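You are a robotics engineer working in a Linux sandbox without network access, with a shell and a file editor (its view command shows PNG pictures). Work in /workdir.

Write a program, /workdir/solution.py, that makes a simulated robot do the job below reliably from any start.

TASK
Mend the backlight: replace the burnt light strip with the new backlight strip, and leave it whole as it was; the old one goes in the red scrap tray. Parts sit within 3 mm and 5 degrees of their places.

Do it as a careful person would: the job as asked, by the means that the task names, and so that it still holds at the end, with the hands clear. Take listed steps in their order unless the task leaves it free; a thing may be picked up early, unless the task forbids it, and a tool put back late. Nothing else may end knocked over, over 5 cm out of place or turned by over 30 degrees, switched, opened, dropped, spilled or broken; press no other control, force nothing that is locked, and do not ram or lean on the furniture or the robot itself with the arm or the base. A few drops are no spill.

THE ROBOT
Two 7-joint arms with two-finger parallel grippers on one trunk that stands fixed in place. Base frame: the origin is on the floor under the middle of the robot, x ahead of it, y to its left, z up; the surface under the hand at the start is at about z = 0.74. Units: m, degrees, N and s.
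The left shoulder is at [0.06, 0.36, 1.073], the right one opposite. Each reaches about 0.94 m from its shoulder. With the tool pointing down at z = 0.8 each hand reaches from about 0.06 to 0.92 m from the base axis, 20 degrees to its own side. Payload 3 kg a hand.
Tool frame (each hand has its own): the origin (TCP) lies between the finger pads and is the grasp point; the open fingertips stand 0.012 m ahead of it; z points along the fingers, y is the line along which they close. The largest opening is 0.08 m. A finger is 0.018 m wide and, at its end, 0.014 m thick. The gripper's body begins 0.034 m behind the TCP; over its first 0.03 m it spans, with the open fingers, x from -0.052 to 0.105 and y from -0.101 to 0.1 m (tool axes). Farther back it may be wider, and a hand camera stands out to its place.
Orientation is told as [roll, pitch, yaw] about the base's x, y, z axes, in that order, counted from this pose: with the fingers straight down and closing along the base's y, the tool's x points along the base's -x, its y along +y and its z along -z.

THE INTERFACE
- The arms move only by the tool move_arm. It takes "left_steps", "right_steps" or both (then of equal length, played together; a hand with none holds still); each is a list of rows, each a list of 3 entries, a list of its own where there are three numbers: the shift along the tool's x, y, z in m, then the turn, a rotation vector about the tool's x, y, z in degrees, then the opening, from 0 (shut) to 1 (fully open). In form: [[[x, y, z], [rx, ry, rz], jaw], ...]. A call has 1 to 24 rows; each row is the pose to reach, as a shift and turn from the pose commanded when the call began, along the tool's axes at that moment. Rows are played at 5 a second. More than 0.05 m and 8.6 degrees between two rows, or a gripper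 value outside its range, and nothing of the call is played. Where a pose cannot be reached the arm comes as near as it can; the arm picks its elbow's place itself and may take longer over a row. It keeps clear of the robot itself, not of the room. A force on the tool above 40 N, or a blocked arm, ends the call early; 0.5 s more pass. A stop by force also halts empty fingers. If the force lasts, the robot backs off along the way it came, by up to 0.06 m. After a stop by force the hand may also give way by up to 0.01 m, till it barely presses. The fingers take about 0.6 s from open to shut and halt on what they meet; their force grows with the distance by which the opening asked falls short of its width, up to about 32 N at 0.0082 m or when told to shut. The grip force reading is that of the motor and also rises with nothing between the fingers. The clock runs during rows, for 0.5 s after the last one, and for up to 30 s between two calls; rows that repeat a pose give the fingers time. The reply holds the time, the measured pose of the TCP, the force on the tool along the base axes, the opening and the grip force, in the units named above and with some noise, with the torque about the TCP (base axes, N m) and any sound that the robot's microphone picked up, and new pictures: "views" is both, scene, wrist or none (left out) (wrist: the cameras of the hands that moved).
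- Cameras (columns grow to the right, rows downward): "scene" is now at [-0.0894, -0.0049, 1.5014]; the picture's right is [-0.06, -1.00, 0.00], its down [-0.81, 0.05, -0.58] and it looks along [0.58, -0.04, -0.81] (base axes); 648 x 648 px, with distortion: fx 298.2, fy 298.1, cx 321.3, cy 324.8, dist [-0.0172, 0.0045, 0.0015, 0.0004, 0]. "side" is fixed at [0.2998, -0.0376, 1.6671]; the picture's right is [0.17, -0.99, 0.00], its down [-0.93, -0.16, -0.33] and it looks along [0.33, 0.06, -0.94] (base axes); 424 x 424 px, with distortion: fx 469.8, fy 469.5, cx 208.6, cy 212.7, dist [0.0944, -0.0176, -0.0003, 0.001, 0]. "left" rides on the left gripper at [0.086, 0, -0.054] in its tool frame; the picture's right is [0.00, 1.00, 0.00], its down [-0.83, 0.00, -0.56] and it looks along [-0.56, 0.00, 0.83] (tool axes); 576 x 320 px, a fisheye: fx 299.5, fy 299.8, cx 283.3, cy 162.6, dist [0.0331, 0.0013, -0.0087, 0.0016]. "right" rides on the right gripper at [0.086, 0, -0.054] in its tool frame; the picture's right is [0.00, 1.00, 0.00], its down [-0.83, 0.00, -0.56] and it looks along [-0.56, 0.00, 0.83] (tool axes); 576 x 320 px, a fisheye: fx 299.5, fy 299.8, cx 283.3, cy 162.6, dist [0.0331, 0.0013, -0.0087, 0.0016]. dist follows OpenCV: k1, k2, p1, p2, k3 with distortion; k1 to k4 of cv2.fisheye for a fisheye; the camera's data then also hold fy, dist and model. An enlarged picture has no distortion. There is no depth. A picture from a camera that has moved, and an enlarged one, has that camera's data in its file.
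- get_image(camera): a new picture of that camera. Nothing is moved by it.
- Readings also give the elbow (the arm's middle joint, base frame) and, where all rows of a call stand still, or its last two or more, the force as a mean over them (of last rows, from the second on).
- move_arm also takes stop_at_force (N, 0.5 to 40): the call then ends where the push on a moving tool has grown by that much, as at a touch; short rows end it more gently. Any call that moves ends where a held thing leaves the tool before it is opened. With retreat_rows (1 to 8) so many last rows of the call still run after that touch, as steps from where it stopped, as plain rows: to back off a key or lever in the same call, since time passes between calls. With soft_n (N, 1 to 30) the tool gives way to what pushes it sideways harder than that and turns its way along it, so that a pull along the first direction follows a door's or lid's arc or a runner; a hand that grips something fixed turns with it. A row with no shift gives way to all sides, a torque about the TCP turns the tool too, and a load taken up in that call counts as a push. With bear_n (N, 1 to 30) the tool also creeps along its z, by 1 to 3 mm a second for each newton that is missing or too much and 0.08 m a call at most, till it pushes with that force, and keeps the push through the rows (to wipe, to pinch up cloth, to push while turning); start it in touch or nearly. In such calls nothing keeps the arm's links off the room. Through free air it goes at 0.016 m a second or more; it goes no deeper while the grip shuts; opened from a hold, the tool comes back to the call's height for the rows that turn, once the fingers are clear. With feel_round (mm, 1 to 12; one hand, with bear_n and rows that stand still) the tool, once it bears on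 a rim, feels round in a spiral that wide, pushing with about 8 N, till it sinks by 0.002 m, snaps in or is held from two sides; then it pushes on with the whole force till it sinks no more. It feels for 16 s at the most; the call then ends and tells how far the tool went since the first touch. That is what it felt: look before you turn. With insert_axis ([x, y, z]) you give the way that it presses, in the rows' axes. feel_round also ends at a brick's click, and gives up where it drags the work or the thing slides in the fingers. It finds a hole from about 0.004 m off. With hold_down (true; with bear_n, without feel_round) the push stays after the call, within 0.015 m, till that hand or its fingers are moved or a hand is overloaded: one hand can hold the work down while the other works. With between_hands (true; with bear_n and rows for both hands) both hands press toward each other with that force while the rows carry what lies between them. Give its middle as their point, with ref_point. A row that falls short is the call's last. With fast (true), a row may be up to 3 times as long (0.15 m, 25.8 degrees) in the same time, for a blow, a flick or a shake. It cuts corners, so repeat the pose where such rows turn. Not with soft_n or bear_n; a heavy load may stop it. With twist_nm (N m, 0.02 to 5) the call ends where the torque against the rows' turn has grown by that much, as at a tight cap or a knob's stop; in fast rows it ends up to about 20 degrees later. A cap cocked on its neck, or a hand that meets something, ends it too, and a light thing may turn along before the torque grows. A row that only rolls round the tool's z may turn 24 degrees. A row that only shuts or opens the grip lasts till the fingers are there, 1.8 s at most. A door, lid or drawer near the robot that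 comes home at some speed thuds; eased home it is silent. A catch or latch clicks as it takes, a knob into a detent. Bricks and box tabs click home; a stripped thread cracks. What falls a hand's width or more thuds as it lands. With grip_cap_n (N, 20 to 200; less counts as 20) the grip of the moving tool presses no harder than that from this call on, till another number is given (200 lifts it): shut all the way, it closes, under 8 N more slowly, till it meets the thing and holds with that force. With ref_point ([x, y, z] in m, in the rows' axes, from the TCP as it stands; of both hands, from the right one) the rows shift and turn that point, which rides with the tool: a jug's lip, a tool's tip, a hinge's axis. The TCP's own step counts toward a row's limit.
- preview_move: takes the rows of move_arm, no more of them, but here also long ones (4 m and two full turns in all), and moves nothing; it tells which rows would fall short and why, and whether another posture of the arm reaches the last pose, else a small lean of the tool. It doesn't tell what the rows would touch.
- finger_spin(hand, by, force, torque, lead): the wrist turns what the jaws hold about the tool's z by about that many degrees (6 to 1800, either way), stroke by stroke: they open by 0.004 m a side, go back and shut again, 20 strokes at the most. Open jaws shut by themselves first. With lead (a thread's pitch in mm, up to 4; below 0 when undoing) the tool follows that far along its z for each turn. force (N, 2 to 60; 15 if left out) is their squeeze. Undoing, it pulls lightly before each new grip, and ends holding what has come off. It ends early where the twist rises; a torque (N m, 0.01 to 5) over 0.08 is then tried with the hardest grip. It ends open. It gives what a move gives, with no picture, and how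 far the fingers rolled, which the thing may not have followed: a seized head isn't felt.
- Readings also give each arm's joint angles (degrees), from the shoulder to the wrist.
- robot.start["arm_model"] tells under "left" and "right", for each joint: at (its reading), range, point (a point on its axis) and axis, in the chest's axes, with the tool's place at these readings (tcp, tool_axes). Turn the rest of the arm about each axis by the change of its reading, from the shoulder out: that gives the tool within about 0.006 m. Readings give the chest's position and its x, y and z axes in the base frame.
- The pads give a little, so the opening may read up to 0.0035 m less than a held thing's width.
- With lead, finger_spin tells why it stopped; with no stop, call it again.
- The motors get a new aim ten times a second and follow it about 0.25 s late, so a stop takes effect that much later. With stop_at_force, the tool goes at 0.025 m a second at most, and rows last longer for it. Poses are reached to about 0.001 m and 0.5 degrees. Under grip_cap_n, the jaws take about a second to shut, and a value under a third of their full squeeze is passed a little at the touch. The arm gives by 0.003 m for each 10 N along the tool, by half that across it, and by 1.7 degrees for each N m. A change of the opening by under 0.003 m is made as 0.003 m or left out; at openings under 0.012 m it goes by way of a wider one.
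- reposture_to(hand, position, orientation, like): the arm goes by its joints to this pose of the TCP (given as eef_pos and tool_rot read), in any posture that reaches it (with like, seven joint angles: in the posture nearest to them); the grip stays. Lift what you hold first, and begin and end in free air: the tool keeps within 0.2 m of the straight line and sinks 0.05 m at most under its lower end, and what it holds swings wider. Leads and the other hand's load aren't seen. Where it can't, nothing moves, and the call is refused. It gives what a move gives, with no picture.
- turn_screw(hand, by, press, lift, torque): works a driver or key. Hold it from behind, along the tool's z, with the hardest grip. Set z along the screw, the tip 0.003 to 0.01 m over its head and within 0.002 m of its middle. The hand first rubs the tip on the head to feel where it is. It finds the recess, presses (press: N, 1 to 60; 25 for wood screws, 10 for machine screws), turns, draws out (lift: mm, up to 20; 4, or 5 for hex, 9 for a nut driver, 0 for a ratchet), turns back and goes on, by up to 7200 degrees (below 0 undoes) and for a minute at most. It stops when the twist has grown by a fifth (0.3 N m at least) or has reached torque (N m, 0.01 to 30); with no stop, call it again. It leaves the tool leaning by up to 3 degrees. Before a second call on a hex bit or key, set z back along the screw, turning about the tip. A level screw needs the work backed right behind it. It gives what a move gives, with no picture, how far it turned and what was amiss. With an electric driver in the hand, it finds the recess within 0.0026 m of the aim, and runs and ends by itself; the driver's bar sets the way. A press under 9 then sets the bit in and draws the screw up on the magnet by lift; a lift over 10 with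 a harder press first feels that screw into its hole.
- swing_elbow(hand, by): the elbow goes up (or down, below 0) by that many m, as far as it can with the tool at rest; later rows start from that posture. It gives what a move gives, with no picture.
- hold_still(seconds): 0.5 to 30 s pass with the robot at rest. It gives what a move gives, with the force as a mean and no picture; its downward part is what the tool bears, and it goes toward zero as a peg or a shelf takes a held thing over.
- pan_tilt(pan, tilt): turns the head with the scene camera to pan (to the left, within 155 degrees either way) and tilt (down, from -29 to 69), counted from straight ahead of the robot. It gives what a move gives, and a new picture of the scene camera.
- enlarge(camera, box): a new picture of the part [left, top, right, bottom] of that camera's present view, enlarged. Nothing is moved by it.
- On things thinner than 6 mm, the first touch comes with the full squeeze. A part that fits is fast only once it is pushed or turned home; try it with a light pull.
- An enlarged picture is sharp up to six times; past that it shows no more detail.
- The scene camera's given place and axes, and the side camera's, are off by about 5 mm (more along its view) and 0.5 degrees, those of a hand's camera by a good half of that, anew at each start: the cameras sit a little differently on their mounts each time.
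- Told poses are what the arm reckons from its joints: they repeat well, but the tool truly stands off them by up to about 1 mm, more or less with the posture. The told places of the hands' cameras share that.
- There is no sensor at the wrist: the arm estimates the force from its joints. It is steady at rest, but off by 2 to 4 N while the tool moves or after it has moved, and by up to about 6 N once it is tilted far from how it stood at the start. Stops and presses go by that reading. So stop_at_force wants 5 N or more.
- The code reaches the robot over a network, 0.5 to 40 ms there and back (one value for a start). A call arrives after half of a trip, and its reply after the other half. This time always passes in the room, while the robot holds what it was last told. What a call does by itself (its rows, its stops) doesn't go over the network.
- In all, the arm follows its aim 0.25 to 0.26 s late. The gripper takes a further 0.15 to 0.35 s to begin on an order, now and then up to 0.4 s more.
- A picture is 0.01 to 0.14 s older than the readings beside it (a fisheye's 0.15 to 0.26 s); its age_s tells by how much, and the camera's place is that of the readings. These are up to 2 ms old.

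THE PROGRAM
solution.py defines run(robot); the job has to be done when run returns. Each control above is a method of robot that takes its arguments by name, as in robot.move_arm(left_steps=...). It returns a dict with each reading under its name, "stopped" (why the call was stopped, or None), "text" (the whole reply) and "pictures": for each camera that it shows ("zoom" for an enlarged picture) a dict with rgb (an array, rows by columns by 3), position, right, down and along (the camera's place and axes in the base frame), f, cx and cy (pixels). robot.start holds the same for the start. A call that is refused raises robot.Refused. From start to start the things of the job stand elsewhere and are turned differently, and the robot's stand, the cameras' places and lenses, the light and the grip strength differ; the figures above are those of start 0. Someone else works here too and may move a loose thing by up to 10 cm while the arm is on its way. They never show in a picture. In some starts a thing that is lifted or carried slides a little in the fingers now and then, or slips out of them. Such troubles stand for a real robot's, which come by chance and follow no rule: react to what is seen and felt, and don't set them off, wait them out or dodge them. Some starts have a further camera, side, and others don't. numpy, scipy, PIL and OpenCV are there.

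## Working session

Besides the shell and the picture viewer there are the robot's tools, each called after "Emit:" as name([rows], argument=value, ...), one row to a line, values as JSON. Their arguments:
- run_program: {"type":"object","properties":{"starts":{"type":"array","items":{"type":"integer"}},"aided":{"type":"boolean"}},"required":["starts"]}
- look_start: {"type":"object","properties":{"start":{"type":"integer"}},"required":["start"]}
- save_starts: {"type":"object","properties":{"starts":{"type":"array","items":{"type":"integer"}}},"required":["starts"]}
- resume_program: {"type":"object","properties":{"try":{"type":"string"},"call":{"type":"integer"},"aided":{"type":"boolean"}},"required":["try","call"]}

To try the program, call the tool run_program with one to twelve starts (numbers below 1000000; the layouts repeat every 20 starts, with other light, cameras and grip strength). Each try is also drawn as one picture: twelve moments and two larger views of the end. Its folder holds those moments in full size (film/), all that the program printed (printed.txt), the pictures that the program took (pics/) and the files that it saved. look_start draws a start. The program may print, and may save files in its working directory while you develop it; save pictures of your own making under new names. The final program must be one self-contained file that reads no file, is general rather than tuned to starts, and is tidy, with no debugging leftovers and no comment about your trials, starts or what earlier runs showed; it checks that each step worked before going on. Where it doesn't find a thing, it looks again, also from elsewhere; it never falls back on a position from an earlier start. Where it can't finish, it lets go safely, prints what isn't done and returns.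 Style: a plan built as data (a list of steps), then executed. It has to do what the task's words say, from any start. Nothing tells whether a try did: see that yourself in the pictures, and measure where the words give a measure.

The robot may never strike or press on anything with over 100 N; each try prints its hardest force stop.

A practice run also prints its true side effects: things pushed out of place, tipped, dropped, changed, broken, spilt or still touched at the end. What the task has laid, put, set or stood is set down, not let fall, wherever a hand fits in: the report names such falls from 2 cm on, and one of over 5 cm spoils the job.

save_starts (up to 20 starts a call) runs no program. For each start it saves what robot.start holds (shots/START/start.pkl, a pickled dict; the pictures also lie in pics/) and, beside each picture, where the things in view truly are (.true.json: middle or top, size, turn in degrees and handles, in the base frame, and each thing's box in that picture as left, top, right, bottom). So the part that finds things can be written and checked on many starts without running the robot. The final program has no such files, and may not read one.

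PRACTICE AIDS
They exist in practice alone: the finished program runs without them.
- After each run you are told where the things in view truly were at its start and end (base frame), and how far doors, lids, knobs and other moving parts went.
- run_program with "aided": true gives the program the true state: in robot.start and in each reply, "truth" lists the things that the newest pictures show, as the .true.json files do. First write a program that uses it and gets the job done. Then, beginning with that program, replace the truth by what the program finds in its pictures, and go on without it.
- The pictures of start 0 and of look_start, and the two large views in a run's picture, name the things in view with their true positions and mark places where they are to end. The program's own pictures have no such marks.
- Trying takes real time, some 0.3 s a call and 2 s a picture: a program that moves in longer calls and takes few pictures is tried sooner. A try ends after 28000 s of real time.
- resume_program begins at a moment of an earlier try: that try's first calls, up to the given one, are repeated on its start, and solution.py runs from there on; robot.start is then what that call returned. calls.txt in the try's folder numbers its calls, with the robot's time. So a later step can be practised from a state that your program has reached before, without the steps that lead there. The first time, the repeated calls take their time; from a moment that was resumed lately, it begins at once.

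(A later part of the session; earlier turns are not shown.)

```bash
cd /workdir; head -c 29000 src/g_job.py
```

```text
# ---------------------------------------------------------------- the parts

@dataclass
class Kind:
    """What parts of one kind have in common. Lengths in m."""
    shape: Shape
    width: float            # between the fingers
    entry: float            # how high over its seat it stays if it misses
    inside: float           # the height under which it has found its way in
    snap: float             # the hardest push that may be needed to snap it on; 0 if it is only laid in
    viewpoint: np.ndarray   # the tool's pose for a close look, in the axes of its grip
    play: np.ndarray        # how far it may sit off its usual place in the fingers, if the hand's camera can tell
    pecks: list             # shifts along its x and y, in mm, to try when it misses its seat

    def doubt(self, shift, height, slope, turn):
        """A spread for a loose one, in mm and degrees; that of a support pin has no turns."""
        share = 0.01 if self.shape is CAP else 1
        return spread_of(shift, shift, height, slope * share, turn * share, 0.1)


ACROSS = [(0, 0), (0, 0), (1, 0), (-1, 0)]
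AROUND = [(0, 0), (0, 1.2), (0, -1.2), (1.2, 0), (-1.2, 0)]
LONG = Kind(LONG_BAR, 0.012, 0.009, 0.0065, 38, frame(0.08, 0, -0.06), spread_of(0.5, 0.1, 0.3, 1.5, 0.5, 0.2), ACROSS)
SHORT = Kind(SHORT_BAR, 0.012, 0.009, 0.0065, 38, frame(0.02, 0, -0.05), spread_of(0.5, 2, 0.3, 1.5, 0.5, 0.2), ACROSS)
SHEET = Kind(DIFFUSER, 0.004, 0.014, 0.003, 0, frame(-0.04, 0, -0.06), None, AROUND)
PIN_CAP = Kind(CAP, 0.0125, 0.0065, 0.0053, 16, frame(0, 0, -0.05), None, AROUND)
LIGHT = Kind(STRIP, 0.0165, 0.008, 0.003, 0, frame(0.02, 0, -0.05), spread_of(0.8, 1.5, 1.5, 1.5, 0.5, 0.5), AROUND)


@dataclass(eq=False)
class Part:
    name: str
    kind: Kind
    arm: Arm                    # the arm that handles it
    grip: np.ndarray            # the tool's pose in the part's axes
    seat: np.ndarray = None     # its pose in the pan's axes
    park: np.ndarray = None     # where it waits, in the axes of the pan as first found
    hold: tuple = None          # where the other hand holds the pan down meanwhile: x, y, z
    offset: float = 0.0         # how far from its grip it is pulled off, to leave room for that hand
    pose: np.ndarray = None     # where it lies; None while it is seated or carried
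    in_hand: np.ndarray = None  # its pose in the tool's axes while it is carried
    astray: bool = False        # whether it has to be searched for
    trail: list = ()            # the poses that it passed just before it slipped out of the fingers


def grip_for(arm, x, y, z):
    """A grip across a part's x, with the camera on the arm's own side. y counts toward that side."""
    return frame(x, y * arm.out, z, -90 * arm.out) @ DOWN


# ---------------------------------------------------------------- the job

BOARD = 0.748               # about how high the board is, till it has been felt
BOARD_EDGES = (-0.197, -0.477), (0.135, 0.41)       # in the axes of the pan as first found
ATTEMPTS = 8                # at each step
CARRY = 0.049               # a carried part's foot over the board: just clear of the closed pan
CLEAR = 0.085               # an empty hand over the board
OPEN = 0.024                # the fingers on their way to a part
SOLES = np.array([(x, side * (12 + out), 12 - (out > 16) * (16 + (out - 16) / 0.6))     # their underside, with a margin
                  for x in range(-10, 11, 2) for side in (-1, 1) for out in range(0, 35, 2)]) * MM
LOOKOUTS = [(0, 0, 90), (0, 0, 0), (0, 0.12, 90), (0, -0.12, 90), (0.12, 0, 0), (-0.12, 0, 0), (0, 0.3, 0), (0, -0.3, 0)]
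SHIFTS = sorted(itertools.product(np.arange(-20, 21) * 0.006, np.arange(-25, 26) * 0.012), key=norm)


class Job:
    def __init__(self, robot):
        self.link = Link(robot)
        self.left, self.right = left, right = self.link.arms
        self.pan = self.bench = self.tray = self.rests = frame(0.6, 0, BOARD)
        self.bars = [
            Part('right rim bar', SHORT, right, grip_for(right, 0, 0, 0.0127), frame(0, -0.15125, 0.0313, -90),
                 frame(-0.125, -0.39), (0, 0.005, 0.0285)),
            Part('left rim bar', SHORT, left, grip_for(left, 0, 0, 0.0127), frame(0, 0.15125, 0.0313, 90),
                 frame(-0.144, 0.09), (0, -0.005, 0.0285)),
            Part('near rim bar', LONG, right, grip_for(right, 0, 0, 0.0127), frame(-0.09125, 0, 0.0313),
                 frame(-0.144, -0.14), (-0.04, 0.065, 0.0285), 0.065),
            Part('far rim bar', LONG, right, grip_for(right, 0, 0, 0.0127), frame(0.09125, 0, 0.0313),
                 frame(-0.182, -0.03), (0.03, 0.065, 0.0285), 0.065)]
        self.diffuser = Part('diffuser', SHEET, right, grip_for(right, -0.0895, 0, 0.0152), frame(z=0.027), frame(0.04, -0.34))
        self.caps = [Part('left support pin', PIN_CAP, left, grip_for(left, 0, 0, 0.013), park=frame(-0.182, 0.16)),
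                     Part('right support pin', PIN_CAP, right, grip_for(right, 0, 0, 0.013), park=frame(-0.098, -0.23))]
        self.burnt = Part('burnt strip', LIGHT, left, grip_for(left, 0, 0.026, 0.0085))
        self.new = Part('new strip', LIGHT, left, self.burnt.grip)
        self.parts = self.bars + [self.diffuser] + self.caps + [self.burnt, self.new]
        self.row = None

    # ---- what stands where

    @property
    def board(self):
        return self.bench[2, 3]

    def other(self, arm):
        return self.right if arm is self.left else self.left

    def seated(self, part):
        return part.pose is None and part.in_hand is None and part.seat is not None

    def place_of(self, part):
        if part.in_hand is not None:
            return part.arm.pose @ part.in_hand
        return self.pan @ part.seat if self.seated(part) else part.pose

    def placed(self, *but):
        """The parts whose place is known, as a list of (shape, pose)."""
        places = [(part, self.place_of(part)) for part in self.parts if part not in but and not part.astray]
        return [(part.kind.shape, pose) for part, pose in places if pose is not None]

    def fittings(self, shape, places):
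        """What stays in the other rows of the open pan: a shape at some (y, z) of each, in the pan's axes."""
        rows = [] if self.seated(self.diffuser) else [x for x in ROWS if x != self.row]
        return [(shape, frame(x * MM, y * MM, z * MM)) for x in rows for y, z in places]

    def surroundings(self, part):
        """All that is known to stand on the board, but for this part."""
        inside = self.fittings(STRIP, [(0, 9)]) + self.fittings(CAP, [(y, 11) for y in PINS])
        return (self.placed(part) + [(shape, self.pan @ pose) for shape, pose in inside]
                + [(PAN, self.pan), (TRAY, self.tray), (RESTS, self.rests)])

    def on_board(self, points):
        flat = apply(inv(self.bench), points)[..., :2]
        return np.all((flat > BOARD_EDGES[0]) & (flat < BOARD_EDGES[1]))

    def is_free(self, part, points):
        """Whether these points lie over all that surrounds a part."""
        return np.all(relief(points, self.surroundings(part), 0) < points[:, 2] + 0.0015)

    def has_room(self, part, pose):
        """Whether the open fingers can get round a part that lies at this pose."""
        return self.is_free(part, apply(pose @ part.grip, SOLES))

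    def room_near(self, part, pose, sliding=False):
        """The nearest place to a pose where a part can lie and be gripped; with sliding, one that it can slide to."""
        feet = apply(pose, part.kind.shape.feet)
        for x, y in SHIFTS:
            place, shares = frame(x, y) @ pose, np.linspace(1, 0.25, 7 if sliding else 1)
            if (self.on_board(feet + (x, y, 0)) and self.has_room(part, place)
                    and all(self.is_free(part, feet + (x * share, y * share, 0)) for share in shares)):
                return place
        raise Trouble(f'there is no room for the {part.name}')

    def fit_pan(self, arm, view, spread):
        """Measure the pan by its edges, its pins and, from high enough, its bars; tells whether it showed."""
        bars = [bar for bar in self.bars if self.seated(bar) and view.eye[2] > self.board + 0.15]
        group = [(PAN, np.eye(4))] + [(bar.kind.shape, bar.seat) for bar in bars] + self.fittings(CAP, [(y, 11) for y in PINS])
        pose, support = fit(view, group, self.pan, spread, self.placed(*bars))
        if support > 0.7:
            self.pan = level(pose, arm.board)
        return support > 0.7

    def fit_part(self, part, view, guess, spread):
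        return fit(view, [(part.kind.shape, np.eye(4))], guess, spread, self.placed(part) + [(PAN, self.pan)])

    # ---- looking

    def over_pan(self, arm, x, y, z, turn=90):
        """A tool pose in the pan's axes. y counts toward the arm's side; turn brings the camera round to that side."""
        return self.pan @ frame(x, y * arm.out, z, -turn * arm.out) @ DOWN

    def go_home(self, arm):
        home = self.bench @ frame(-0.02, 0.32 * arm.out, 0.17, -90 * arm.out) @ DOWN
        if norm(gap(arm.aim, home)) > 0.02:
            arm.travel(home, self.board + CLEAR)
            arm.swing(home)

    def overlook(self, arm, place, turn):
        """A view of a place from high above: by this arm, or by the other one if the place is well on that side."""
        if (place[1, 3] - self.bench[1, 3]) * arm.out < -0.15:
            arm = self.other(arm)
        self.go_home(self.other(arm))
        goal = frame(*place[:2, 3], self.board + 0.28, -turn * arm.out) @ frame(-0.05) @ DOWN
        goal[0, 3] = min(goal[0, 3], self.bench[0, 3] + 0.05)
        reach = goal[:2, 3] - arm.shoulder[:2]
        goal[:2, 3] = arm.shoulder[:2] + reach * np.clip(norm(reach), 0.35, 0.72) / norm(reach)
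        arm.travel(goal, self.board + CLEAR)
        return arm.look()

    def locate(self, name, shape, arm, near):
        """Look for a thing from above, first where it should be, then round about. Gives the view and the pose."""
        for x, y, turn in LOOKOUTS:
            centre = frame(x, y) @ near
            for _ in range(2):
                view = self.overlook(arm, centre, turn)
                pose, score = spot(view, shape, centre, [])
                if score < 0.25 or norm(gap(centre, pose)[:2]) < 0.04:
                    break
                centre = frame(*pose[:3, 3], yaw_of(near))
            if score > 0.45:
                return view, pose
        raise Trouble(f'the {name} is not to be seen')

    def candidates(self, part, view, centre):
        """Where a part that is astray may lie: by its colour if that shows, else by where it was lost."""
        shape, things = part.kind.shape, self.surroundings(part)
        spots = [spot(view, shape, level(centre, self.board + height), things) for height in (0, 0.015, 0.03, 0.045)]
        spots = [plug_ahead(view, pose) if shape is STRIP else pose for pose, score in spots if score > 0.45]
        rests = [(settle(shape, pose, things, self.board), pose) for pose in spots if self.on_board(pose[:3, 3])]
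        rests = [rest for rest, pose in rests if abs(rest[2, 3] - pose[2, 3]) < 0.012]
        rests = rests or [settle(shape, pose, things, self.board) for pose in [part.pose, *part.trail]]
        seat = [] if part.seat is None else [self.pan @ part.seat]
        return rests + [pose for pose in seat if any(norm(gap(pose, rest)[:2]) < 0.02 for rest in rests)]

    def track_down(self, part):
        """Look for a part that is astray, first where it was lost, then round about. Gives the likely poses."""
        shape, spread = part.kind.shape, part.kind.doubt(4, 2, 1.5, 2)
        twins = [(other, pose) for other, pose in self.surroundings(part) if other.patch[0] == shape.patch[0]]
        for x, y, turn in LOOKOUTS:
            centre = frame(x, y) @ part.pose
            view = self.overlook(part.arm, centre, turn)
            fits = [self.fit_part(part, view, guess, spread) for guess in self.candidates(part, view, centre)]
            poses = [pose for pose, support in sorted(fits, key=lambda result: -result[1])
                     if support > 0.6 and np.mean(relief(apply(pose, shape.feet), twins, 0) > 0) < 0.4]
            if poses:
                return poses
        raise Trouble(f'the {part.name} is not to be seen')

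    def take_turn(self, arm):
        """Send the other arm away, and measure the pan with this one."""
        self.pan, self.bench = level(self.pan, arm.board), level(self.bench, arm.board)
        x, y, turn = (-0.025, 0.065, 45) if self.seated(self.diffuser) else (0, 0.11, 90)
        for _ in range(3):
            self.go_home(self.other(arm))
            arm.travel(self.over_pan(arm, x, y, 0.125, turn), self.board + CLEAR)
            if self.fit_pan(arm, arm.look(), spread_of(3, 3, 0.2, 0.03, 1.2)):
                return
            view, self.pan = self.locate('pan', PAN, arm, self.pan)
            self.fit_pan(arm, view, spread_of(6, 6, 0.2, 0.03, 2))
        raise Trouble('the pan cannot be measured')

    # ---- handling one part

    def grip_on(self, part):
        return part.grip @ frame(part.offset if self.seated(part) else 0)

    def close_on(self, part, deeper=0.0):
        """Come down on a part that is under the open hand, if need be deeper than usual, and grip it."""
        arm, grip = part.arm, self.place_of(part) @ self.grip_on(part)
        arm.glide(raised(grip, 0.022))
        if arm.touch(grip, 10, 0.025):
            if arm.pose[2, 3] > grip[2, 3] + 0.007:
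                raise Trouble(f'something is in the way of gripping the {part.name}')
        elif deeper:
            arm.touch(raised(grip, -deeper))
        arm.set_jaws(0)
        if abs(arm.width - part.kind.width) > 0.002:
            raise Trouble(f'the {part.name} is not between the fingers')

    def take_along(self, part, gripped_at):
        """From now on the gripped part rides with the hand."""
        grip = self.grip_on(part)
        x, _, z = gap(self.place_of(part) @ grip, gripped_at)[:3]
        part.in_hand, part.pose, part.astray, part.trail = inv(grip @ frame(x, 0, z)), None, False, ()

    def rest_on_pan(self, arm, x, y, z):
        """Touch the pan with shut fingers, leaning toward the shoulder for reach. Gives the push read in free air."""
        place = self.pan @ frame(x, y, z + 0.0128)
        away = (place[:3, 3] - arm.shoulder) * [1, 1, 0]
        lean = np.cross(away / norm(away), [0, 0, 1]) * np.interp(norm(away), [0.6, 0.8], [7, 12]) * DEG
        goal = frame(*place[:3, 3]) @ nudge(np.r_[0, 0, 0, lean]) @ frame(yaw=yaw_of(place) - 90 * arm.out) @ DOWN
        arm.opening = 0
        arm.swing(frame(0, 0.06 * arm.out, 0.08) @ goal)
        arm.glide(raised(goal, 0.03))
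        arm.glide(raised(goal, 0.006), 0.06, rest=2)
        free = arm.push
        if not arm.touch(raised(goal, -0.006), 6):
            raise Trouble('there is nothing to hold down')
        return free

    def pull_off(self, part):
        """Pull a gripped push fit off the pan, while the other hand holds that down as hard as it needs."""
        arm, helper = part.arm, self.other(part.arm)
        unloaded = self.rest_on_pan(helper, *part.hold)
        gripped_at, start, free = arm.pose, arm.pose[2, 3], arm.push
        self.link.sounds = ''
        for _ in range(45):
            rise, pull, press = arm.pose[2, 3] - start, free - arm.push, helper.push - unloaded
            if 'pop' in self.link.sounds or rise > 0.008 and pull < 3:
                self.take_along(part, gripped_at)
                helper.move(raised(helper.pose, 0.02), 0.05, bump=True)
                return self.go_home(helper)
            if rise > 0.018:
                break
            if press < 8 or rise > 0.0015 and press < min(2 * pull + 6, 32):
                helper.move(raised(helper.aim, -0.001), 0.01, rest=2, bump=True)
            else:
                arm.move(raised(arm.aim, 0.001), 0.005, rest=1, bump=True)
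        arm.move(raised(arm.aim, start - arm.aim[2, 3]), 0.015)
        raise Trouble(f'the {part.name} does not come off')

    def take_out(self, part):
        """Grip a seated part, and free it."""
        arm = part.arm
        self.take_turn(arm)
        arm.opening = OPEN
        above = raised(self.place_of(part) @ self.grip_on(part), 0.08)
        if part.kind.snap:
            arm.swing(above)
            self.close_on(part)
            self.pull_off(part)
        else:
            arm.travel(above, self.board + CLEAR)
            self.close_on(part)
            self.take_along(part, arm.pose)

    def measure(self, part):
        """Measure from close by where a loose part lies."""
        arm = part.arm
        guesses = self.track_down(part) if part.astray else [part.pose]
        spread = part.kind.doubt(3, 2, 1, 1) if part.astray else part.kind.doubt(3, 0.2, 0.1, 1.5)
        self.go_home(self.other(arm))
        arm.opening = OPEN
        arm.travel(level(guesses[0]) @ part.grip @ part.kind.viewpoint, self.board + CLEAR)
        view = arm.look()
        pose, support = max((self.fit_part(part, view, guess, spread) for guess in guesses), key=lambda result: result[1])
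        if support < 0.5:
            part.astray = True
            raise Trouble(f'the {part.name} is not where it was')
        part.pose = pose if part.astray else level(pose)

    def drag_clear(self, part):
        """Press on a part with shut fingers, and slide it to where they can get round it."""
        arm = part.arm
        shift = (self.room_near(part, raised(part.pose, 0.002), sliding=True) - part.pose)[:2, 3]
        height = relief(np.zeros((1, 3)), [(part.kind.shape, np.eye(4))], 0)[0]
        top = level(part.pose) @ frame(z=height + 0.012) @ DOWN
        arm.opening = 0
        arm.travel(raised(top, 0.012), self.board + CLEAR)
        arm.touch(raised(top, -0.006), 8)
        arm.move(frame(*shift * (1 + 0.004 / max(norm(shift), MM)), -0.001) @ arm.aim, 0.03, bump=True)
        part.pose, part.trail = frame(*shift) @ part.pose, ()

    def pick_up(self, part):
        """Grip a loose part. One that was astray is gripped deep and lifted well, as its height is less sure."""
        self.measure(part)
        rough, part.astray = part.astray, True
        turns = sorted(range(-90, 90, 15), key=abs) if part.kind is PIN_CAP else [0]
        ways = [pose for pose in (part.pose @ frame(yaw=turn) for turn in turns) if self.has_room(part, raised(pose, 0.002))]
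        if not ways:
            self.drag_clear(part)
            raise Trouble(f'the {part.name} had to be slid clear first')
        part.pose = ways[0]
        if part.park is None:
            part.park = inv(self.bench) @ level(part.pose)
        part.arm.glide(raised(part.pose @ part.grip, 0.05))
        self.close_on(part, 0.01 * rough)
        self.take_along(part, part.arm.pose)
        if rough:
            part.arm.glide(raised(part.arm.aim, 0.02), 0.04)

    def check_hold(self, part):
        """Make sure that a carried part is still in the fingers, and measure how it sits there. Gives the view."""
        view = part.arm.look()
        if part.arm.width < part.kind.width - 0.002:
            raise Trouble(f'the {part.name} has left the fingers')
        if part.kind.play is not None:
            pose, support = self.fit_part(part, view, self.place_of(part), part.kind.play)
            if support > 0.5:
                part.in_hand = inv(part.arm.pose) @ pose
        return view

    def bring(self, part, pose, speed=0.1):
        part.arm.glide(pose @ inv(part.in_hand), speed)

    def carry(self, part, goal):
        """Lift a part just clear of the pan and bring it over its goal. Gives the view from there."""
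        sag = 0.15 * abs(part.in_hand[0, 3]) if part in self.bars else 0
        here = part.arm.aim @ part.in_hand
        height = max(self.board + CARRY + sag, here[2, 3])
        if here[2, 3] < height - 0.002:
            self.bring(part, level(here, height), 0.05)
            self.check_hold(part)
        self.bring(part, level(goal, height))
        return self.check_hold(part)

    def let_go(self, part):
        arm = part.arm
        part.pose, part.in_hand = self.place_of(part), None
        arm.set_jaws(OPEN)
        arm.glide(raised(arm.aim, 0.03), 0.08)

    def set_down(self, part, goal):
        """Lower a carried part to a pose under it till it touches, and let it go."""
        arm = part.arm
        self.bring(part, level(goal, self.board + CARRY - 0.005), 0.05)
        if not arm.touch(raised(goal, 0.008) @ inv(part.in_hand), 10, 0.025):
            arm.touch(raised(goal, -0.012) @ inv(part.in_hand))
        self.let_go(part)
        part.astray = part.pose[2, 3] > goal[2, 3] + 0.008
        part.pose = level(part.pose, goal[2, 3])

    def push_home(self, part):
        """Press a push fit on till it snaps; tells whether it did."""
        arm = part.arm
        free = arm.push
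        for _ in range(14):
            if 'snap' in self.link.sounds or arm.push - free > part.kind.snap:
                break
            if arm.move(raised(arm.aim, -0.0015), 0.008, rest=1, bump=True)['stopped']:
                break
        return 'snap' in self.link.sounds

    def peck(self, part, goal):
        """Lower a carried part to a pose under it; tells whether it went home there."""
        arm, kind = part.arm, part.kind
        self.bring(part, raised(goal, max(kind.entry + 0.007, self.place_of(part)[2, 3] - goal[2, 3] - 0.02)), 0.05)
        self.bring(part, raised(goal, kind.entry + 0.002), 0.015)
        self.link.sounds = ''
        arm.touch(raised(goal, -0.003) @ inv(part.in_hand), 6, 0.007)
        entered = (self.place_of(part) @ part.grip)[2, 3] - (goal @ part.grip)[2, 3] < kind.inside
        return 'snap' in self.link.sounds or entered and (not kind.snap or self.push_home(part))

    def seat_part(self, part):
        """Bring a carried part into its seat."""
        arm = part.arm
        aside = frame(0.014 * np.sign(inv(part.seat)[0, 3])) if part in self.bars else np.eye(4)
        for x, y in part.kind.pecks:
            view = self.carry(part, self.pan @ part.seat @ aside)
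            if part is not self.diffuser and not self.fit_pan(arm, view, spread_of(1, 1, 0.2, 0.03, 0.3)):
                raise Trouble('the pan is not where it was')
            if self.peck(part, self.pan @ part.seat @ frame(x * MM, y * MM)):
                arm.move(raised(arm.aim, arm.pose[2, 3] - arm.aim[2, 3]), 0.02, bump=True)
                self.let_go(part)
                part.pose = None
                return
        raise Trouble(f'the {part.name} does not go into its seat')

    # ---- the steps; each one goes on from whatever state an attempt before it has left

    def survey(self):
        """With the arms aside, find the pan, the tray and the new strip roughly with the head's camera."""
        for arm in (self.left, self.right):
            arm.opening = 0
            arm.glide(frame(0.45, 0.45 * arm.out, 1.0) @ DOWN)
        for pan, tilt in ((0, 50), (-25, 45), (25, 45)):
            view = View(self.link.call('pan_tilt', pan=pan, tilt=tilt)['pictures']['scene'])
            pose, score = spot(view, PAN, frame(0.6, 0, BOARD), [], 0.5)
            if score > 0.6:
                self.pan = self.bench = pose
                break
        self.tray = spot(view, TRAY, self.pan @ frame(yaw=90), [], 0.55)[0]
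        self.new.pose = spot(view, STRIP, self.pan @ frame(z=0.01, yaw=90), [(PAN, self.pan)], 0.5)[0]

    def calibrate_camera(self, arm):
        """Feel how high the closed pan is, then learn the camera's true place from three views of it."""
        self.pan = self.locate('pan', PAN, arm, self.pan)[1]
        self.go_home(self.other(arm))
        arm.opening = 0
        arm.travel(self.over_pan(arm, -0.02, 0.07, 0.07, 0), self.board + CLEAR)
        if not arm.touch(raised(arm.aim, -0.06), 6):
            raise Trouble('the diffuser is not to be felt')
        self.pan = level(self.pan, arm.pose[2, 3] - 0.0408)
        arm.fix, views = np.eye(4), []
        for x, y, turn in ((-0.04, 0.05, 0), (0, 0.11, 90), (0.03, 0.07, 175)):
            arm.travel(self.over_pan(arm, x, y, 0.15, turn), self.board + CLEAR)
            views.append(arm.look())
        group = [(bar.kind.shape, bar.seat) for bar in self.bars]
        pose, support = fit(views[1], group, self.pan, spread_of(8, 8, 3, 0.1, 2), [])
        if support < 0.5:
            raise Trouble('the pan is not where it was')
        arm.fix, pose = calibrate(views, group, level(pose, self.pan[2, 3]))
        self.pan = self.bench = level(pose)
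        arm.board = self.board
        self.take_turn(arm)

    def find_new_strip(self):
        view, pose = self.locate('new strip', STRIP, self.new.arm, level(self.new.pose, self.board + 0.01))
        self.new.pose = self.rests = plug_ahead(view, pose)

    def set_aside(self, part):
        if self.seated(part):
            self.take_out(part)
        elif part.astray:
            self.pick_up(part)
        if part.in_hand is not None:
            goal = self.room_near(part, self.bench @ part.park)
            self.carry(part, goal)
            self.set_down(part, goal)

    def find_burnt_strip(self):
        """The burnt strip is the one that has yellowed."""
        for turn in (90, 0):
            view = self.overlook(self.left, self.pan, turn)
            tints = [yellowness(view, self.pan, [(x, y, 11) for y in (-84, -78, -72, 16, 26, 36)]) for x in ROWS]
            if max(tints) > np.median(tints) + 0.05:
                break
        else:
            raise Trouble('no strip looks burnt')
        self.row = x = ROWS[np.argmax(tints)]
        self.burnt.seat = self.new.seat = frame(x * MM, 0, 0.009)
        for cap, y, lens in zip(self.caps, PINS, (-52, 104)):
            cap.seat, cap.hold = frame(x * MM, y * MM, 0.011), (x * MM, lens * MM, 0.0155)

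    def scrap(self, part):
        """Lay a part in the tray, and make sure that it lies inside."""
        if part.in_hand is not None:
            self.seat_part(part)
        self.tray = self.locate('tray', TRAY, part.arm, level(self.tray, self.board))[1]
        goal = raised(self.tray, 0.004)
        part.park = inv(self.bench) @ goal
        if self.seated(part):
            self.take_out(part)
        else:
            self.pick_up(part)
        if fit(self.carry(part, goal), [(TRAY, np.eye(4))], self.tray, spread_of(3, 3, 1, 0.1, 1), self.placed())[1] < 0.5:
            raise Trouble('the tray is not where it was')
        self.set_down(part, goal)
        view, self.tray = self.locate('tray', TRAY, part.arm, self.tray)
        pose, score = spot(view, STRIP, raised(self.tray, 0.004), [(STRIP, self.new.pose)])
        ends = apply(inv(self.tray) @ pose, [(0, -0.132, 0), (0, 0.132, 0)])
        if score < 0.4 or np.any(np.abs(ends[:, :2]) > (0.036, 0.152)):
            part.astray = True
            raise Trouble(f'the {part.name} is not in the tray')

    def put_in(self, part):
        if part.in_hand is not None or part.astray and part.park is not None:
            self.set_aside(part)
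        self.take_turn(part.arm)
        self.pick_up(part)
        self.seat_part(part)

    def finish(self):
        """Look the closed pan over, and draw both hands back."""
        self.take_turn(self.right)
        self.go_home(self.right)

    def plan(self):
        """The steps of the job: what each is for, its action and that action's arguments."""
        return ([('find the things', self.survey)]
                + [(f'calibrate the {arm.side} camera', self.calibrate_camera, arm) for arm in (self.right, self.left)]
                + [('find the new strip', self.find_new_strip)]
                + [(f'take off the {part.name}', self.set_aside, part) for part in self.bars + [self.diffuser]]
                + [('find the burnt strip', self.find_burnt_strip)]
                + [(f'take off the {cap.name}', self.set_aside, cap) for cap in self.caps]
                + [('scrap the burnt strip', self.scrap, self.burnt)]
                + [(f'put in the {part.name}', self.put_in, part)
                   for part in [self.new] + self.caps[::-1] + [self.diffuser] + self.bars[::-1]]
                + [('look the backlight over', self.finish)])

    # ---- when something goes wrong

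    def stand_back(self):
        """Note a part that has left the fingers, and lift the hands that carry nothing out of the work."""
        self.link.call('hold_still', seconds=1)
        for part in self.parts:
            if part.in_hand is not None and part.arm.width < part.kind.width - 0.002:
                part.trail = [level(pose @ part.in_hand) for pose in part.arm.trail()]
                part.pose, part.in_hand, part.astray = level(self.place_of(part)), None, True
        for arm in (self.left, self.right):
            if not any(part.arm is arm and part.in_hand is not None for part in self.parts):
                if arm.width > 0.002:
                    arm.set_jaws(OPEN)
                arm.rise_to(self.board + CLEAR, 
```

```bash
cd /workdir; tail -c +29001 src/g_job.py
```

```text
0.1)

    def carry_out(self, name, action, *arguments):
        """Do a step, starting it anew when it goes wrong; tells whether it got done."""
        for attempt in range(ATTEMPTS):
            try:
                if attempt:
                    self.stand_back()
                action(*arguments)
                return True
            except Trouble as trouble:
                print(f'Could not {name}: {trouble}.')
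        return False

    def give_up(self):
        """Set down what is held, and draw the hands back."""
        self.stand_back()
        for part in self.parts:
            if part.in_hand is not None:
                self.set_aside(part)
        for arm in (self.left, self.right):
            arm.rise_to(self.board + 2 * CLEAR)


def run(robot):
    job = Job(robot)
    steps = job.plan()
    while steps and job.carry_out(*steps[0]):
        steps.pop(0)
    if steps:
        job.carry_out('let go', job.give_up)
        print('Not done:', '; '.join(name for name, *_ in steps))
```

```bash
cd /workdir; cat mkd.sh dev/ed.py dev/x_drop.py dev/z_debug.py; cat lg.py; ls dev runs | head -80
```

```text
#!/bin/bash
cat /workdir/src/*.py /workdir/dev/z_debug.py "$@" > /workdir/solution.py; python -m pyflakes /workdir/solution.py 2>/dev/null; python -c "import sys; sys.path.insert(0,'/workdir'); import solution"
def sub(f,a,b):
    f='/workdir/src/'+f; s=open(f).read(); assert s.count(a)==1,(f,a[:60],s.count(a)); open(f,'w').write(s.replace(a,b))
def between(f,a,b,new):
    """replace from the start of a up to (not including) b"""
    f='/workdir/src/'+f; s=open(f).read(); assert s.count(a)==1,(f,a,s.count(a)); i=s.index(a); j=s.index(b,i+1); open(f,'w').write(s[:i]+new+s[j:])

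# experiment: let carried parts fall at random moments, go on after failed steps
ATTEMPTS=4
DROP=dict(p=0.55,seed=1,only=None)
_take=Job.take_along
def take_along(self,part,at):
    was=part.astray and part.trail is not None and DBG.get('dropped') is part
    _take(self,part,at)
    if 'rng' not in DBG: DBG['rng']=np.random.default_rng([DROP['seed'],int(abs(sum(self.link.robot.start['pictures']['scene']['position']))*1e6)])
    rng=DBG['rng']; DBG['plan']=None
    if DBG.get('dropped') is not part and rng.random()<DROP['p'] and (not DROP['only'] or any(k in part.name for k in DROP['only'])):
        DBG['plan']=[part,rng.choice(['up','across','down'],p=[.3,.55,.15]),rng.uniform(0.15,1)]
Job.take_along=take_along
_bring=Job.bring
def bring(self,part,pose,speed=0.1):
    arm=part.arm; goal=pose@inv(part.in_hand); d=(goal-arm.aim)[:3,3]; pl=DBG.get('plan')
    phase='across' if norm(d[:2])>0.03 else 'up' if d[2]>0.005 else 'down' if d[2]<-0.004 else None
    if not pl or pl[0] is not part or pl[1]!=phase: return _bring(self,part,pose,speed)
    DBG['plan']=None; DBG['dropped']=part
    way=gap(arm.aim,goal); count=int(np.ceil(max(norm(way[:3])*5/speed,norm(way[3:])/(8*DEG)))); k=int(np.ceil(count*pl[2]))
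    arm.origin=arm.aim
    rows=[[(way[:3]*min(i/count,1)).tolist(),(way[3:]*min(i/count,1)/DEG).tolist(),0 if i<k else (part.kind.width+.008)/.08] for i in range(1,k+3)]
    self.link.call('move_arm',**{arm.side+'_steps':rows[-24:] if len(rows)<=24 else rows[:21]+[r[:2]+[rows[-1][2]] for r in rows[21:24]]})
    self.link.call('move_arm',**{arm.side+'_steps':[[[0,0,0],[0,0,0],0]]*2})
    self.link.lose_aims()
    log('  DROP',part.name,phase,f'{pl[2]:.2f}',np.round((inv(self.bench)@self.place_of(part))[:3,3]*1e3).astype(int).tolist(),round(yaw_of(self.place_of(part))),f"#{DBG['n']}")
    raise Trouble('dropped')
Job.bring=bring
_co=Job.carry_out
def carry_out(self,name,action,*a):
    DBG['dropped']=None
    if not _co(self,name,action,*a):
        log('  GAVE UP',name); DBG['plan']=None
        DBG['gave']=DBG.get('gave',0)+1
        if DBG['gave']>1 or any(k in name for k in ('take off','find the','calib','let go')): return False
        _co(self,'let go',self.give_up)
    return True
Job.carry_out=carry_out

def print(*a,**k):
    if 'file' in k: return _print(*a,**k)
    log('  TROUBLE',str(a[0]).split(': ',1)[-1],*a[1:],f"#{DBG['n']}")


# ======================= practice instrumentation (not part of the final program) =======================
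import pickle, re, traceback, functools
def log(*a):
    with open('log.txt','a') as f: print(*a,file=f)
def sh(g): return '['+' '.join(f'{v:.1f}' for v in g[:3]*1e3)+' | '+' '.join(f'{v:.2f}' for v in g[3:]/DEG)+']'
DBG={'n':0,'truth':[],'job':None,'seen':{},'fits':0,'spots':0}
TN={'right rim bar':'short','left rim bar':'short','near rim bar':'long','far rim bar':'long','diffuser':'diffuser','left support pin':'pin','right support pin':'pin','burnt strip':'burnt','new strip':'new back','pan':'backlight pan','tray':'red scrap'}
def true_of(name,pose):
    ts=[t for t in DBG['truth'] if TN.get(name,name) in t['name']]
    if not ts: return None
    return min(ts,key=lambda t:0 if pose is None else norm(np.array(t['centre'][:2])-pose[:2,3]))
def tr(name,pose):
    t=true_of(name,pose)
    if not t or t.get('old'): return ''
    return f"T({(t['centre'][0]-pose[0,3])*1e3:.0f},{(t['centre'][1]-pose[1,3])*1e3:.0f},{(t['foot_top_z'][0]-pose[2,3])*1e3:.0f} yaw {(t['yaw']-yaw_of(pose)+45)%90-45:.0f} tilt {t['tilt']})"
_call=Link.call
def call(self,control,**a):
    DBG['n']+=1
    try: r=_call(self,control,**a)
    except self.robot.Refused as e: log('  REFUSED',control,a.get('hand'),a.get('position'),e); raise
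    if r.get('truth'):
        names={t['name'] for t in r['truth']}
        DBG['truth']=r['truth']+[dict(t,old=True) for t in (DBG['truth'] or self.robot.start.get('truth') or []) if t['name'] not in names]
        for t in r['truth']:
            if any(k in t['name'] for k in ('pan','red scrap','leaflet','cloth')):
                v=np.array(t['centre']); o=DBG['seen'].get(t['name'])
                if o is not None and norm(v-o)>0.0065: log('  ## MOVED',t['name'],np.round((v-o)*1e3),t.get('yaw'))
                DBG['seen'][t['name']]=v
    ex=[l for l in r['text'].split('\n') if not l.startswith(('left_','right_','clock','chest','head ')) and 'joints allow' not in l and 'stops so far' not in l and 'picture' not in l]
    ex=' | '.join(ex)
    if ex and control in('move_arm','reposture_to','hold_still') and ('heard' in ex or control!='hold_still' and 'as much as was asked' not in ex): log(f"  #{DBG['n']} t={r['clock']}",ex[:260])
    with open('trace.txt','a') as f:
        g=self.readings; print(DBG['n'],g['clock'],control,*[(s[0],g[s+'_eef_pos'],g[s+'_tool_rot'],g[s+'_wrist_force'],g[s+'_gripper_width']) for s in ('left','right')],ex[:400],file=f)
    return r
Link.call=call
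def vdump(view):
    if not hasattr(view,'png'): view.png=cv2.imencode('.png',view.rgb.astype(np.uint8))[1]
    return dict(n=DBG['n'],png=view.png,told=view.pose,pose=view.pose,focal=view.focal,centre=view.centre,model=view.model,dist=view.dist,fingers=[(dict(boxes=s.boxes),p) for s,p in view.fingers],truth=DBG['truth'])
_fit=fit
def fit(view,group,guess,spread,blockers):
    pose,s=_fit(view,group,guess,spread,blockers); DBG['last']=(gap(guess,pose),s,len(Edges(view,group,pose,blockers).points),pose); DBG['fits']+=1
    with open('fits.pkl','ab') as f: pickle.dump(dict(vdump(view),group=[(dict(s.__dict__),p) for s,p in group],guess=guess,spread=spread,blockers=[(dict(boxes=s.boxes),p) for s,p in blockers],result=pose,support=s),f)
    if group[0][0] is TRAY: log('  tray',lastfit('tray'))
    return pose,s
_spot=spot
def spot(view,shape,near,blockers,reach=0.15):
    pose,s=_spot(view,shape,near,blockers,reach)
    name=[n for n,x in (('pan',PAN),('tray',TRAY),('strip',STRIP),('long',LONG_BAR),('short',SHORT_BAR),('pin',CAP),('diffuser',DIFFUSER)) if x is shape][0]
    with open('spots.pkl','ab') as f: pickle.dump(dict(vdump(view),shape=dict(shape.__dict__),near=near,reach=reach,blockers=[(dict(boxes=s.boxes,patch=s.patch),p) for s,p in blockers],result=pose,score=s),f)
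    log(f"  spot {name} #{DBG['n']} p{DBG['spots']} s={s:.2f} {sh(gap(near,pose))} {tr(name,pose)}"); DBG['spots']+=1
    return pose,s
def wrap(name,after=None,before=None):
    f=getattr(Job,name)
    @functools.wraps(f)
    def g(self,*a,**k):
        if before: before(self,*a)
        r=f(self,*a,**k)
        if after: after(self,r,*a)
        return r
    setattr(Job,name,g)
def lastfit(n): g,s,c,p=DBG['last']; return f"#{DBG['n']} f{DBG['fits']-1} {sh(g)} s={s:.2f}/{c} {tr(n,p)}"
wrap('fit_pan',lambda j,r,arm,*a:log('  pan',arm.side[0],lastfit('pan')))
wrap('fit_part',lambda j,r,p,*a:log('  held' if p.in_hand is not None else '  part',lastfit(p.name),f'w={p.arm.width*1e3:.1f}'))
wrap('calibrate_camera',lambda j,r,arm:log('  fix',sh(gap(np.eye(4),arm.fix)),'pan',np.round(j.pan[:3,3],4)))
wrap('carry_out',before=lambda j,n,a,*s:log(f"== {a.__name__} {getattr(s[0],'name',getattr(s[0],'side','')) if s else ''} #{DBG['n']} t={j.link.readings['clock']}"))
wrap('let_go',before=lambda j,p:log(f"  let go z={(j.place_of(p)[2,3]-j.board)*1e3:.1f}"))
wrap('check_hold',lambda j,r,p:p.kind.play is None and log('  hold',tr(p.name,j.place_of(p)),f'w={p.arm.width*1e3:.1f}'))
wrap('find_burnt_strip',lambda j,r:log('  ROW',j.row))
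wrap('track_down',lambda j,r,p:log('  GUESSES',p.name,[(np.round((inv(j.bench)@g)[:3,3]*1e3).astype(int).tolist(),round(yaw_of(g))) for g in r]))
_yellow=yellowness
def yellowness(*a):
    y=_yellow(*a); log(f'    yellow {y:.2f}'); return y
_peck=Job.peck
def peck(self,part,goal):
    arm=part.arm; touch=arm.touch
    def t(*a,**k):
        r=touch(*a,**k); log('  touch',sh(gap(goal,self.place_of(part))),f'F={arm.push:.0f}'); return r
    arm.touch=t
    try: r=_peck(self,part,goal)
    finally: del arm.touch
    log('  home' if r else '  miss',sh(gap(goal,self.place_of(part))),f'F={arm.push:.0f}'); return r
Job.peck=peck
_swing=Arm.swing
def swing(self,goal):
    _swing(self,goal); DBG.setdefault('sw'+self.side,[]).append((self.pose-goal)[:3,3]*1e3)
Arm.swing=swing
_pull=Job.pull_off
def pull(self,part):
    arm=part.arm; h=self.other(arm); f0=arm.push; z0=arm.pose[2,3]; rec=[]; mv=arm.move
    def move(*a,**k):
        rec.append((round(f0-arm.push),round(h.push),round(float(arm.pose[2,3]-z0)*1e3,1))); return mv(*a,**k)
    arm.move=move
    try: _pull(self,part)
    finally: del arm.move; log('  PULL',part.name,'max',max([r[0] for r in rec]+[0]),'last',rec[-2:],'n',len(rec))
Job.pull_off=pull
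_print=print
def print(*a,**k):
    if 'file' not in k: log('  TROUBLE',str(a[0]).split(': ',1)[-1],*a[1:],f"#{DBG['n']}")
    _print(*a,**k)
_run=run
def run(robot):
    try: _run(robot); log('END',robot.hold_still(seconds=.5)['clock'],[(np.round(np.mean(DBG[k],0),2),np.round(np.std(DBG[k],0),2)) for k in ('swleft','swright')])
    except Exception: log('CRASH',traceback.format_exc()[-900:])
_td=Job.track_down
def track_down(self,part):
    try: return _td(self,part)
    finally:
        t=true_of(part.name,part.pose)
        if t: log('  TRUE',part.name,np.round(apply(inv(self.bench),[*t['centre'][:2],t['foot_top_z'][0]])*1e3).astype(int).tolist(),'h',round((t['foot_top_z'][1]-t['foot_top_z'][0])*1e3),'yaw',t['yaw'],'tilt',t['tilt'],'old'*bool(t.get('old')))
Job.track_down=track_down
wrap('drag_clear',lambda j,r,p:log(f"  DRAG F={p.arm.push:.0f} to",np.round((inv(j.bench)@p.pose)[:3,3]*1e3).astype(int).tolist()))
"""lg.py RUN [starts] : one short line per step"""
import sys,glob,re
run=int(sys.argv[1]); ds=[d for d in sorted(glob.glob(f'runs/{run:03d}_*')) if len(sys.argv)<3 or d.split('start')[1] in sys.argv[2:]]
for d in ds:
    print('#####',d); out=''
    for l in open(d+'/log.txt'):
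        l=l.rstrip()
        if 'TROUBLE dropped' in l: continue
        l=re.sub(r'(right|left|near|far|burnt|new) (rim bar|support pin|strip) ?','',l) if not l.startswith('==') else l
        l=l.replace('GUESSES','G').replace(', ',',') if 'GUESSES' in l else l
        if l.startswith('  G '): out+=' <'+l.strip().split('),')[0]+')>'; continue
        if l.startswith('=='):
            w=l.split(); out+=' | '+{'set_aside':'-','put_in':'+'}.get(w[1],w[1][:5]+' ')+''.join(x[0] for x in w[2:-2])
        elif m:=re.search(r'PULL.*max (\d+) last.*\((-?\d+), (-?\d+), (-?[\d.]+)\), \(',l): pass
        elif m:=re.match(r'  touch \[(\S+) (\S+) (\S+)',l): out+=f' t{m[3]}'
        elif 'TROUBLE' in l or 'MOVED' in l or 'CRASH' in l or 'REFUSED' in l or 'ROW' in l or 'GUESSES' in l or 'DROP' in l or 'TRUE' in l or 'DRAG' in l or 'GAVE' in l: out+=' <'+re.sub(' +',' ',l.strip().replace('TROUBLE ','').replace('the ',''))[:70]+' '+''.join(re.findall(r'#\d+$',l)[:len(l)>80])+'>'
        elif m:=re.search(r'(#\d+).*heard: (?!pop|snap)([^|]*)',l): out+=f' <{m[1]} {m[2][:40]}>'
        elif m:=re.search(r'(#\d+).*\((\w)\w+ hand\).*passed its',l): out+=f' <{m[1]} 40N{m[2]}>'
        elif m:=re.search(r'(#\d+).*(left the tool|out of reach)',l): out+=f' <{m[1]} {m[2]}>'
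        elif l.startswith('END'): out+=' '+l[:10]
    print(out)
dev:
ed.py
fv.py
geo1.py
mkx.py
sv.py
t1.py
t10.py
t11.py
t12.py
t13.py
t14.py
t15.py
t16.py
t17.py
t18.py
t19.py
t2.py
t3.py
t4.py
t5.py
t6.py
t7.py
t8.py
t9.py
t9b.py
x_drop.py
x_flat.py
z_debug.py

runs:
002_start6
003_start6
004_start6
005_start6
006_start6
007_start6
008_start6
009_start6
010_start6
011_start6
012_start6
013_start6
014_start6
015_start14
015_start2
016_start14
016_start2
017_start6
018_start6
019_start6
020_start6
021_start6
022_start1
022_start14
022_start3
022_start7
023_start1
023_start12
023_start14
023_start3
023_start7
023_start9
024_start1
024_start4
025_start0
025_start10
025_start11
025_start13
025_start15
025_start16
025_start2
025_start4
025_start5
025_start8
026_start16
026_start17
026_start18
026_start19
026_start20
```

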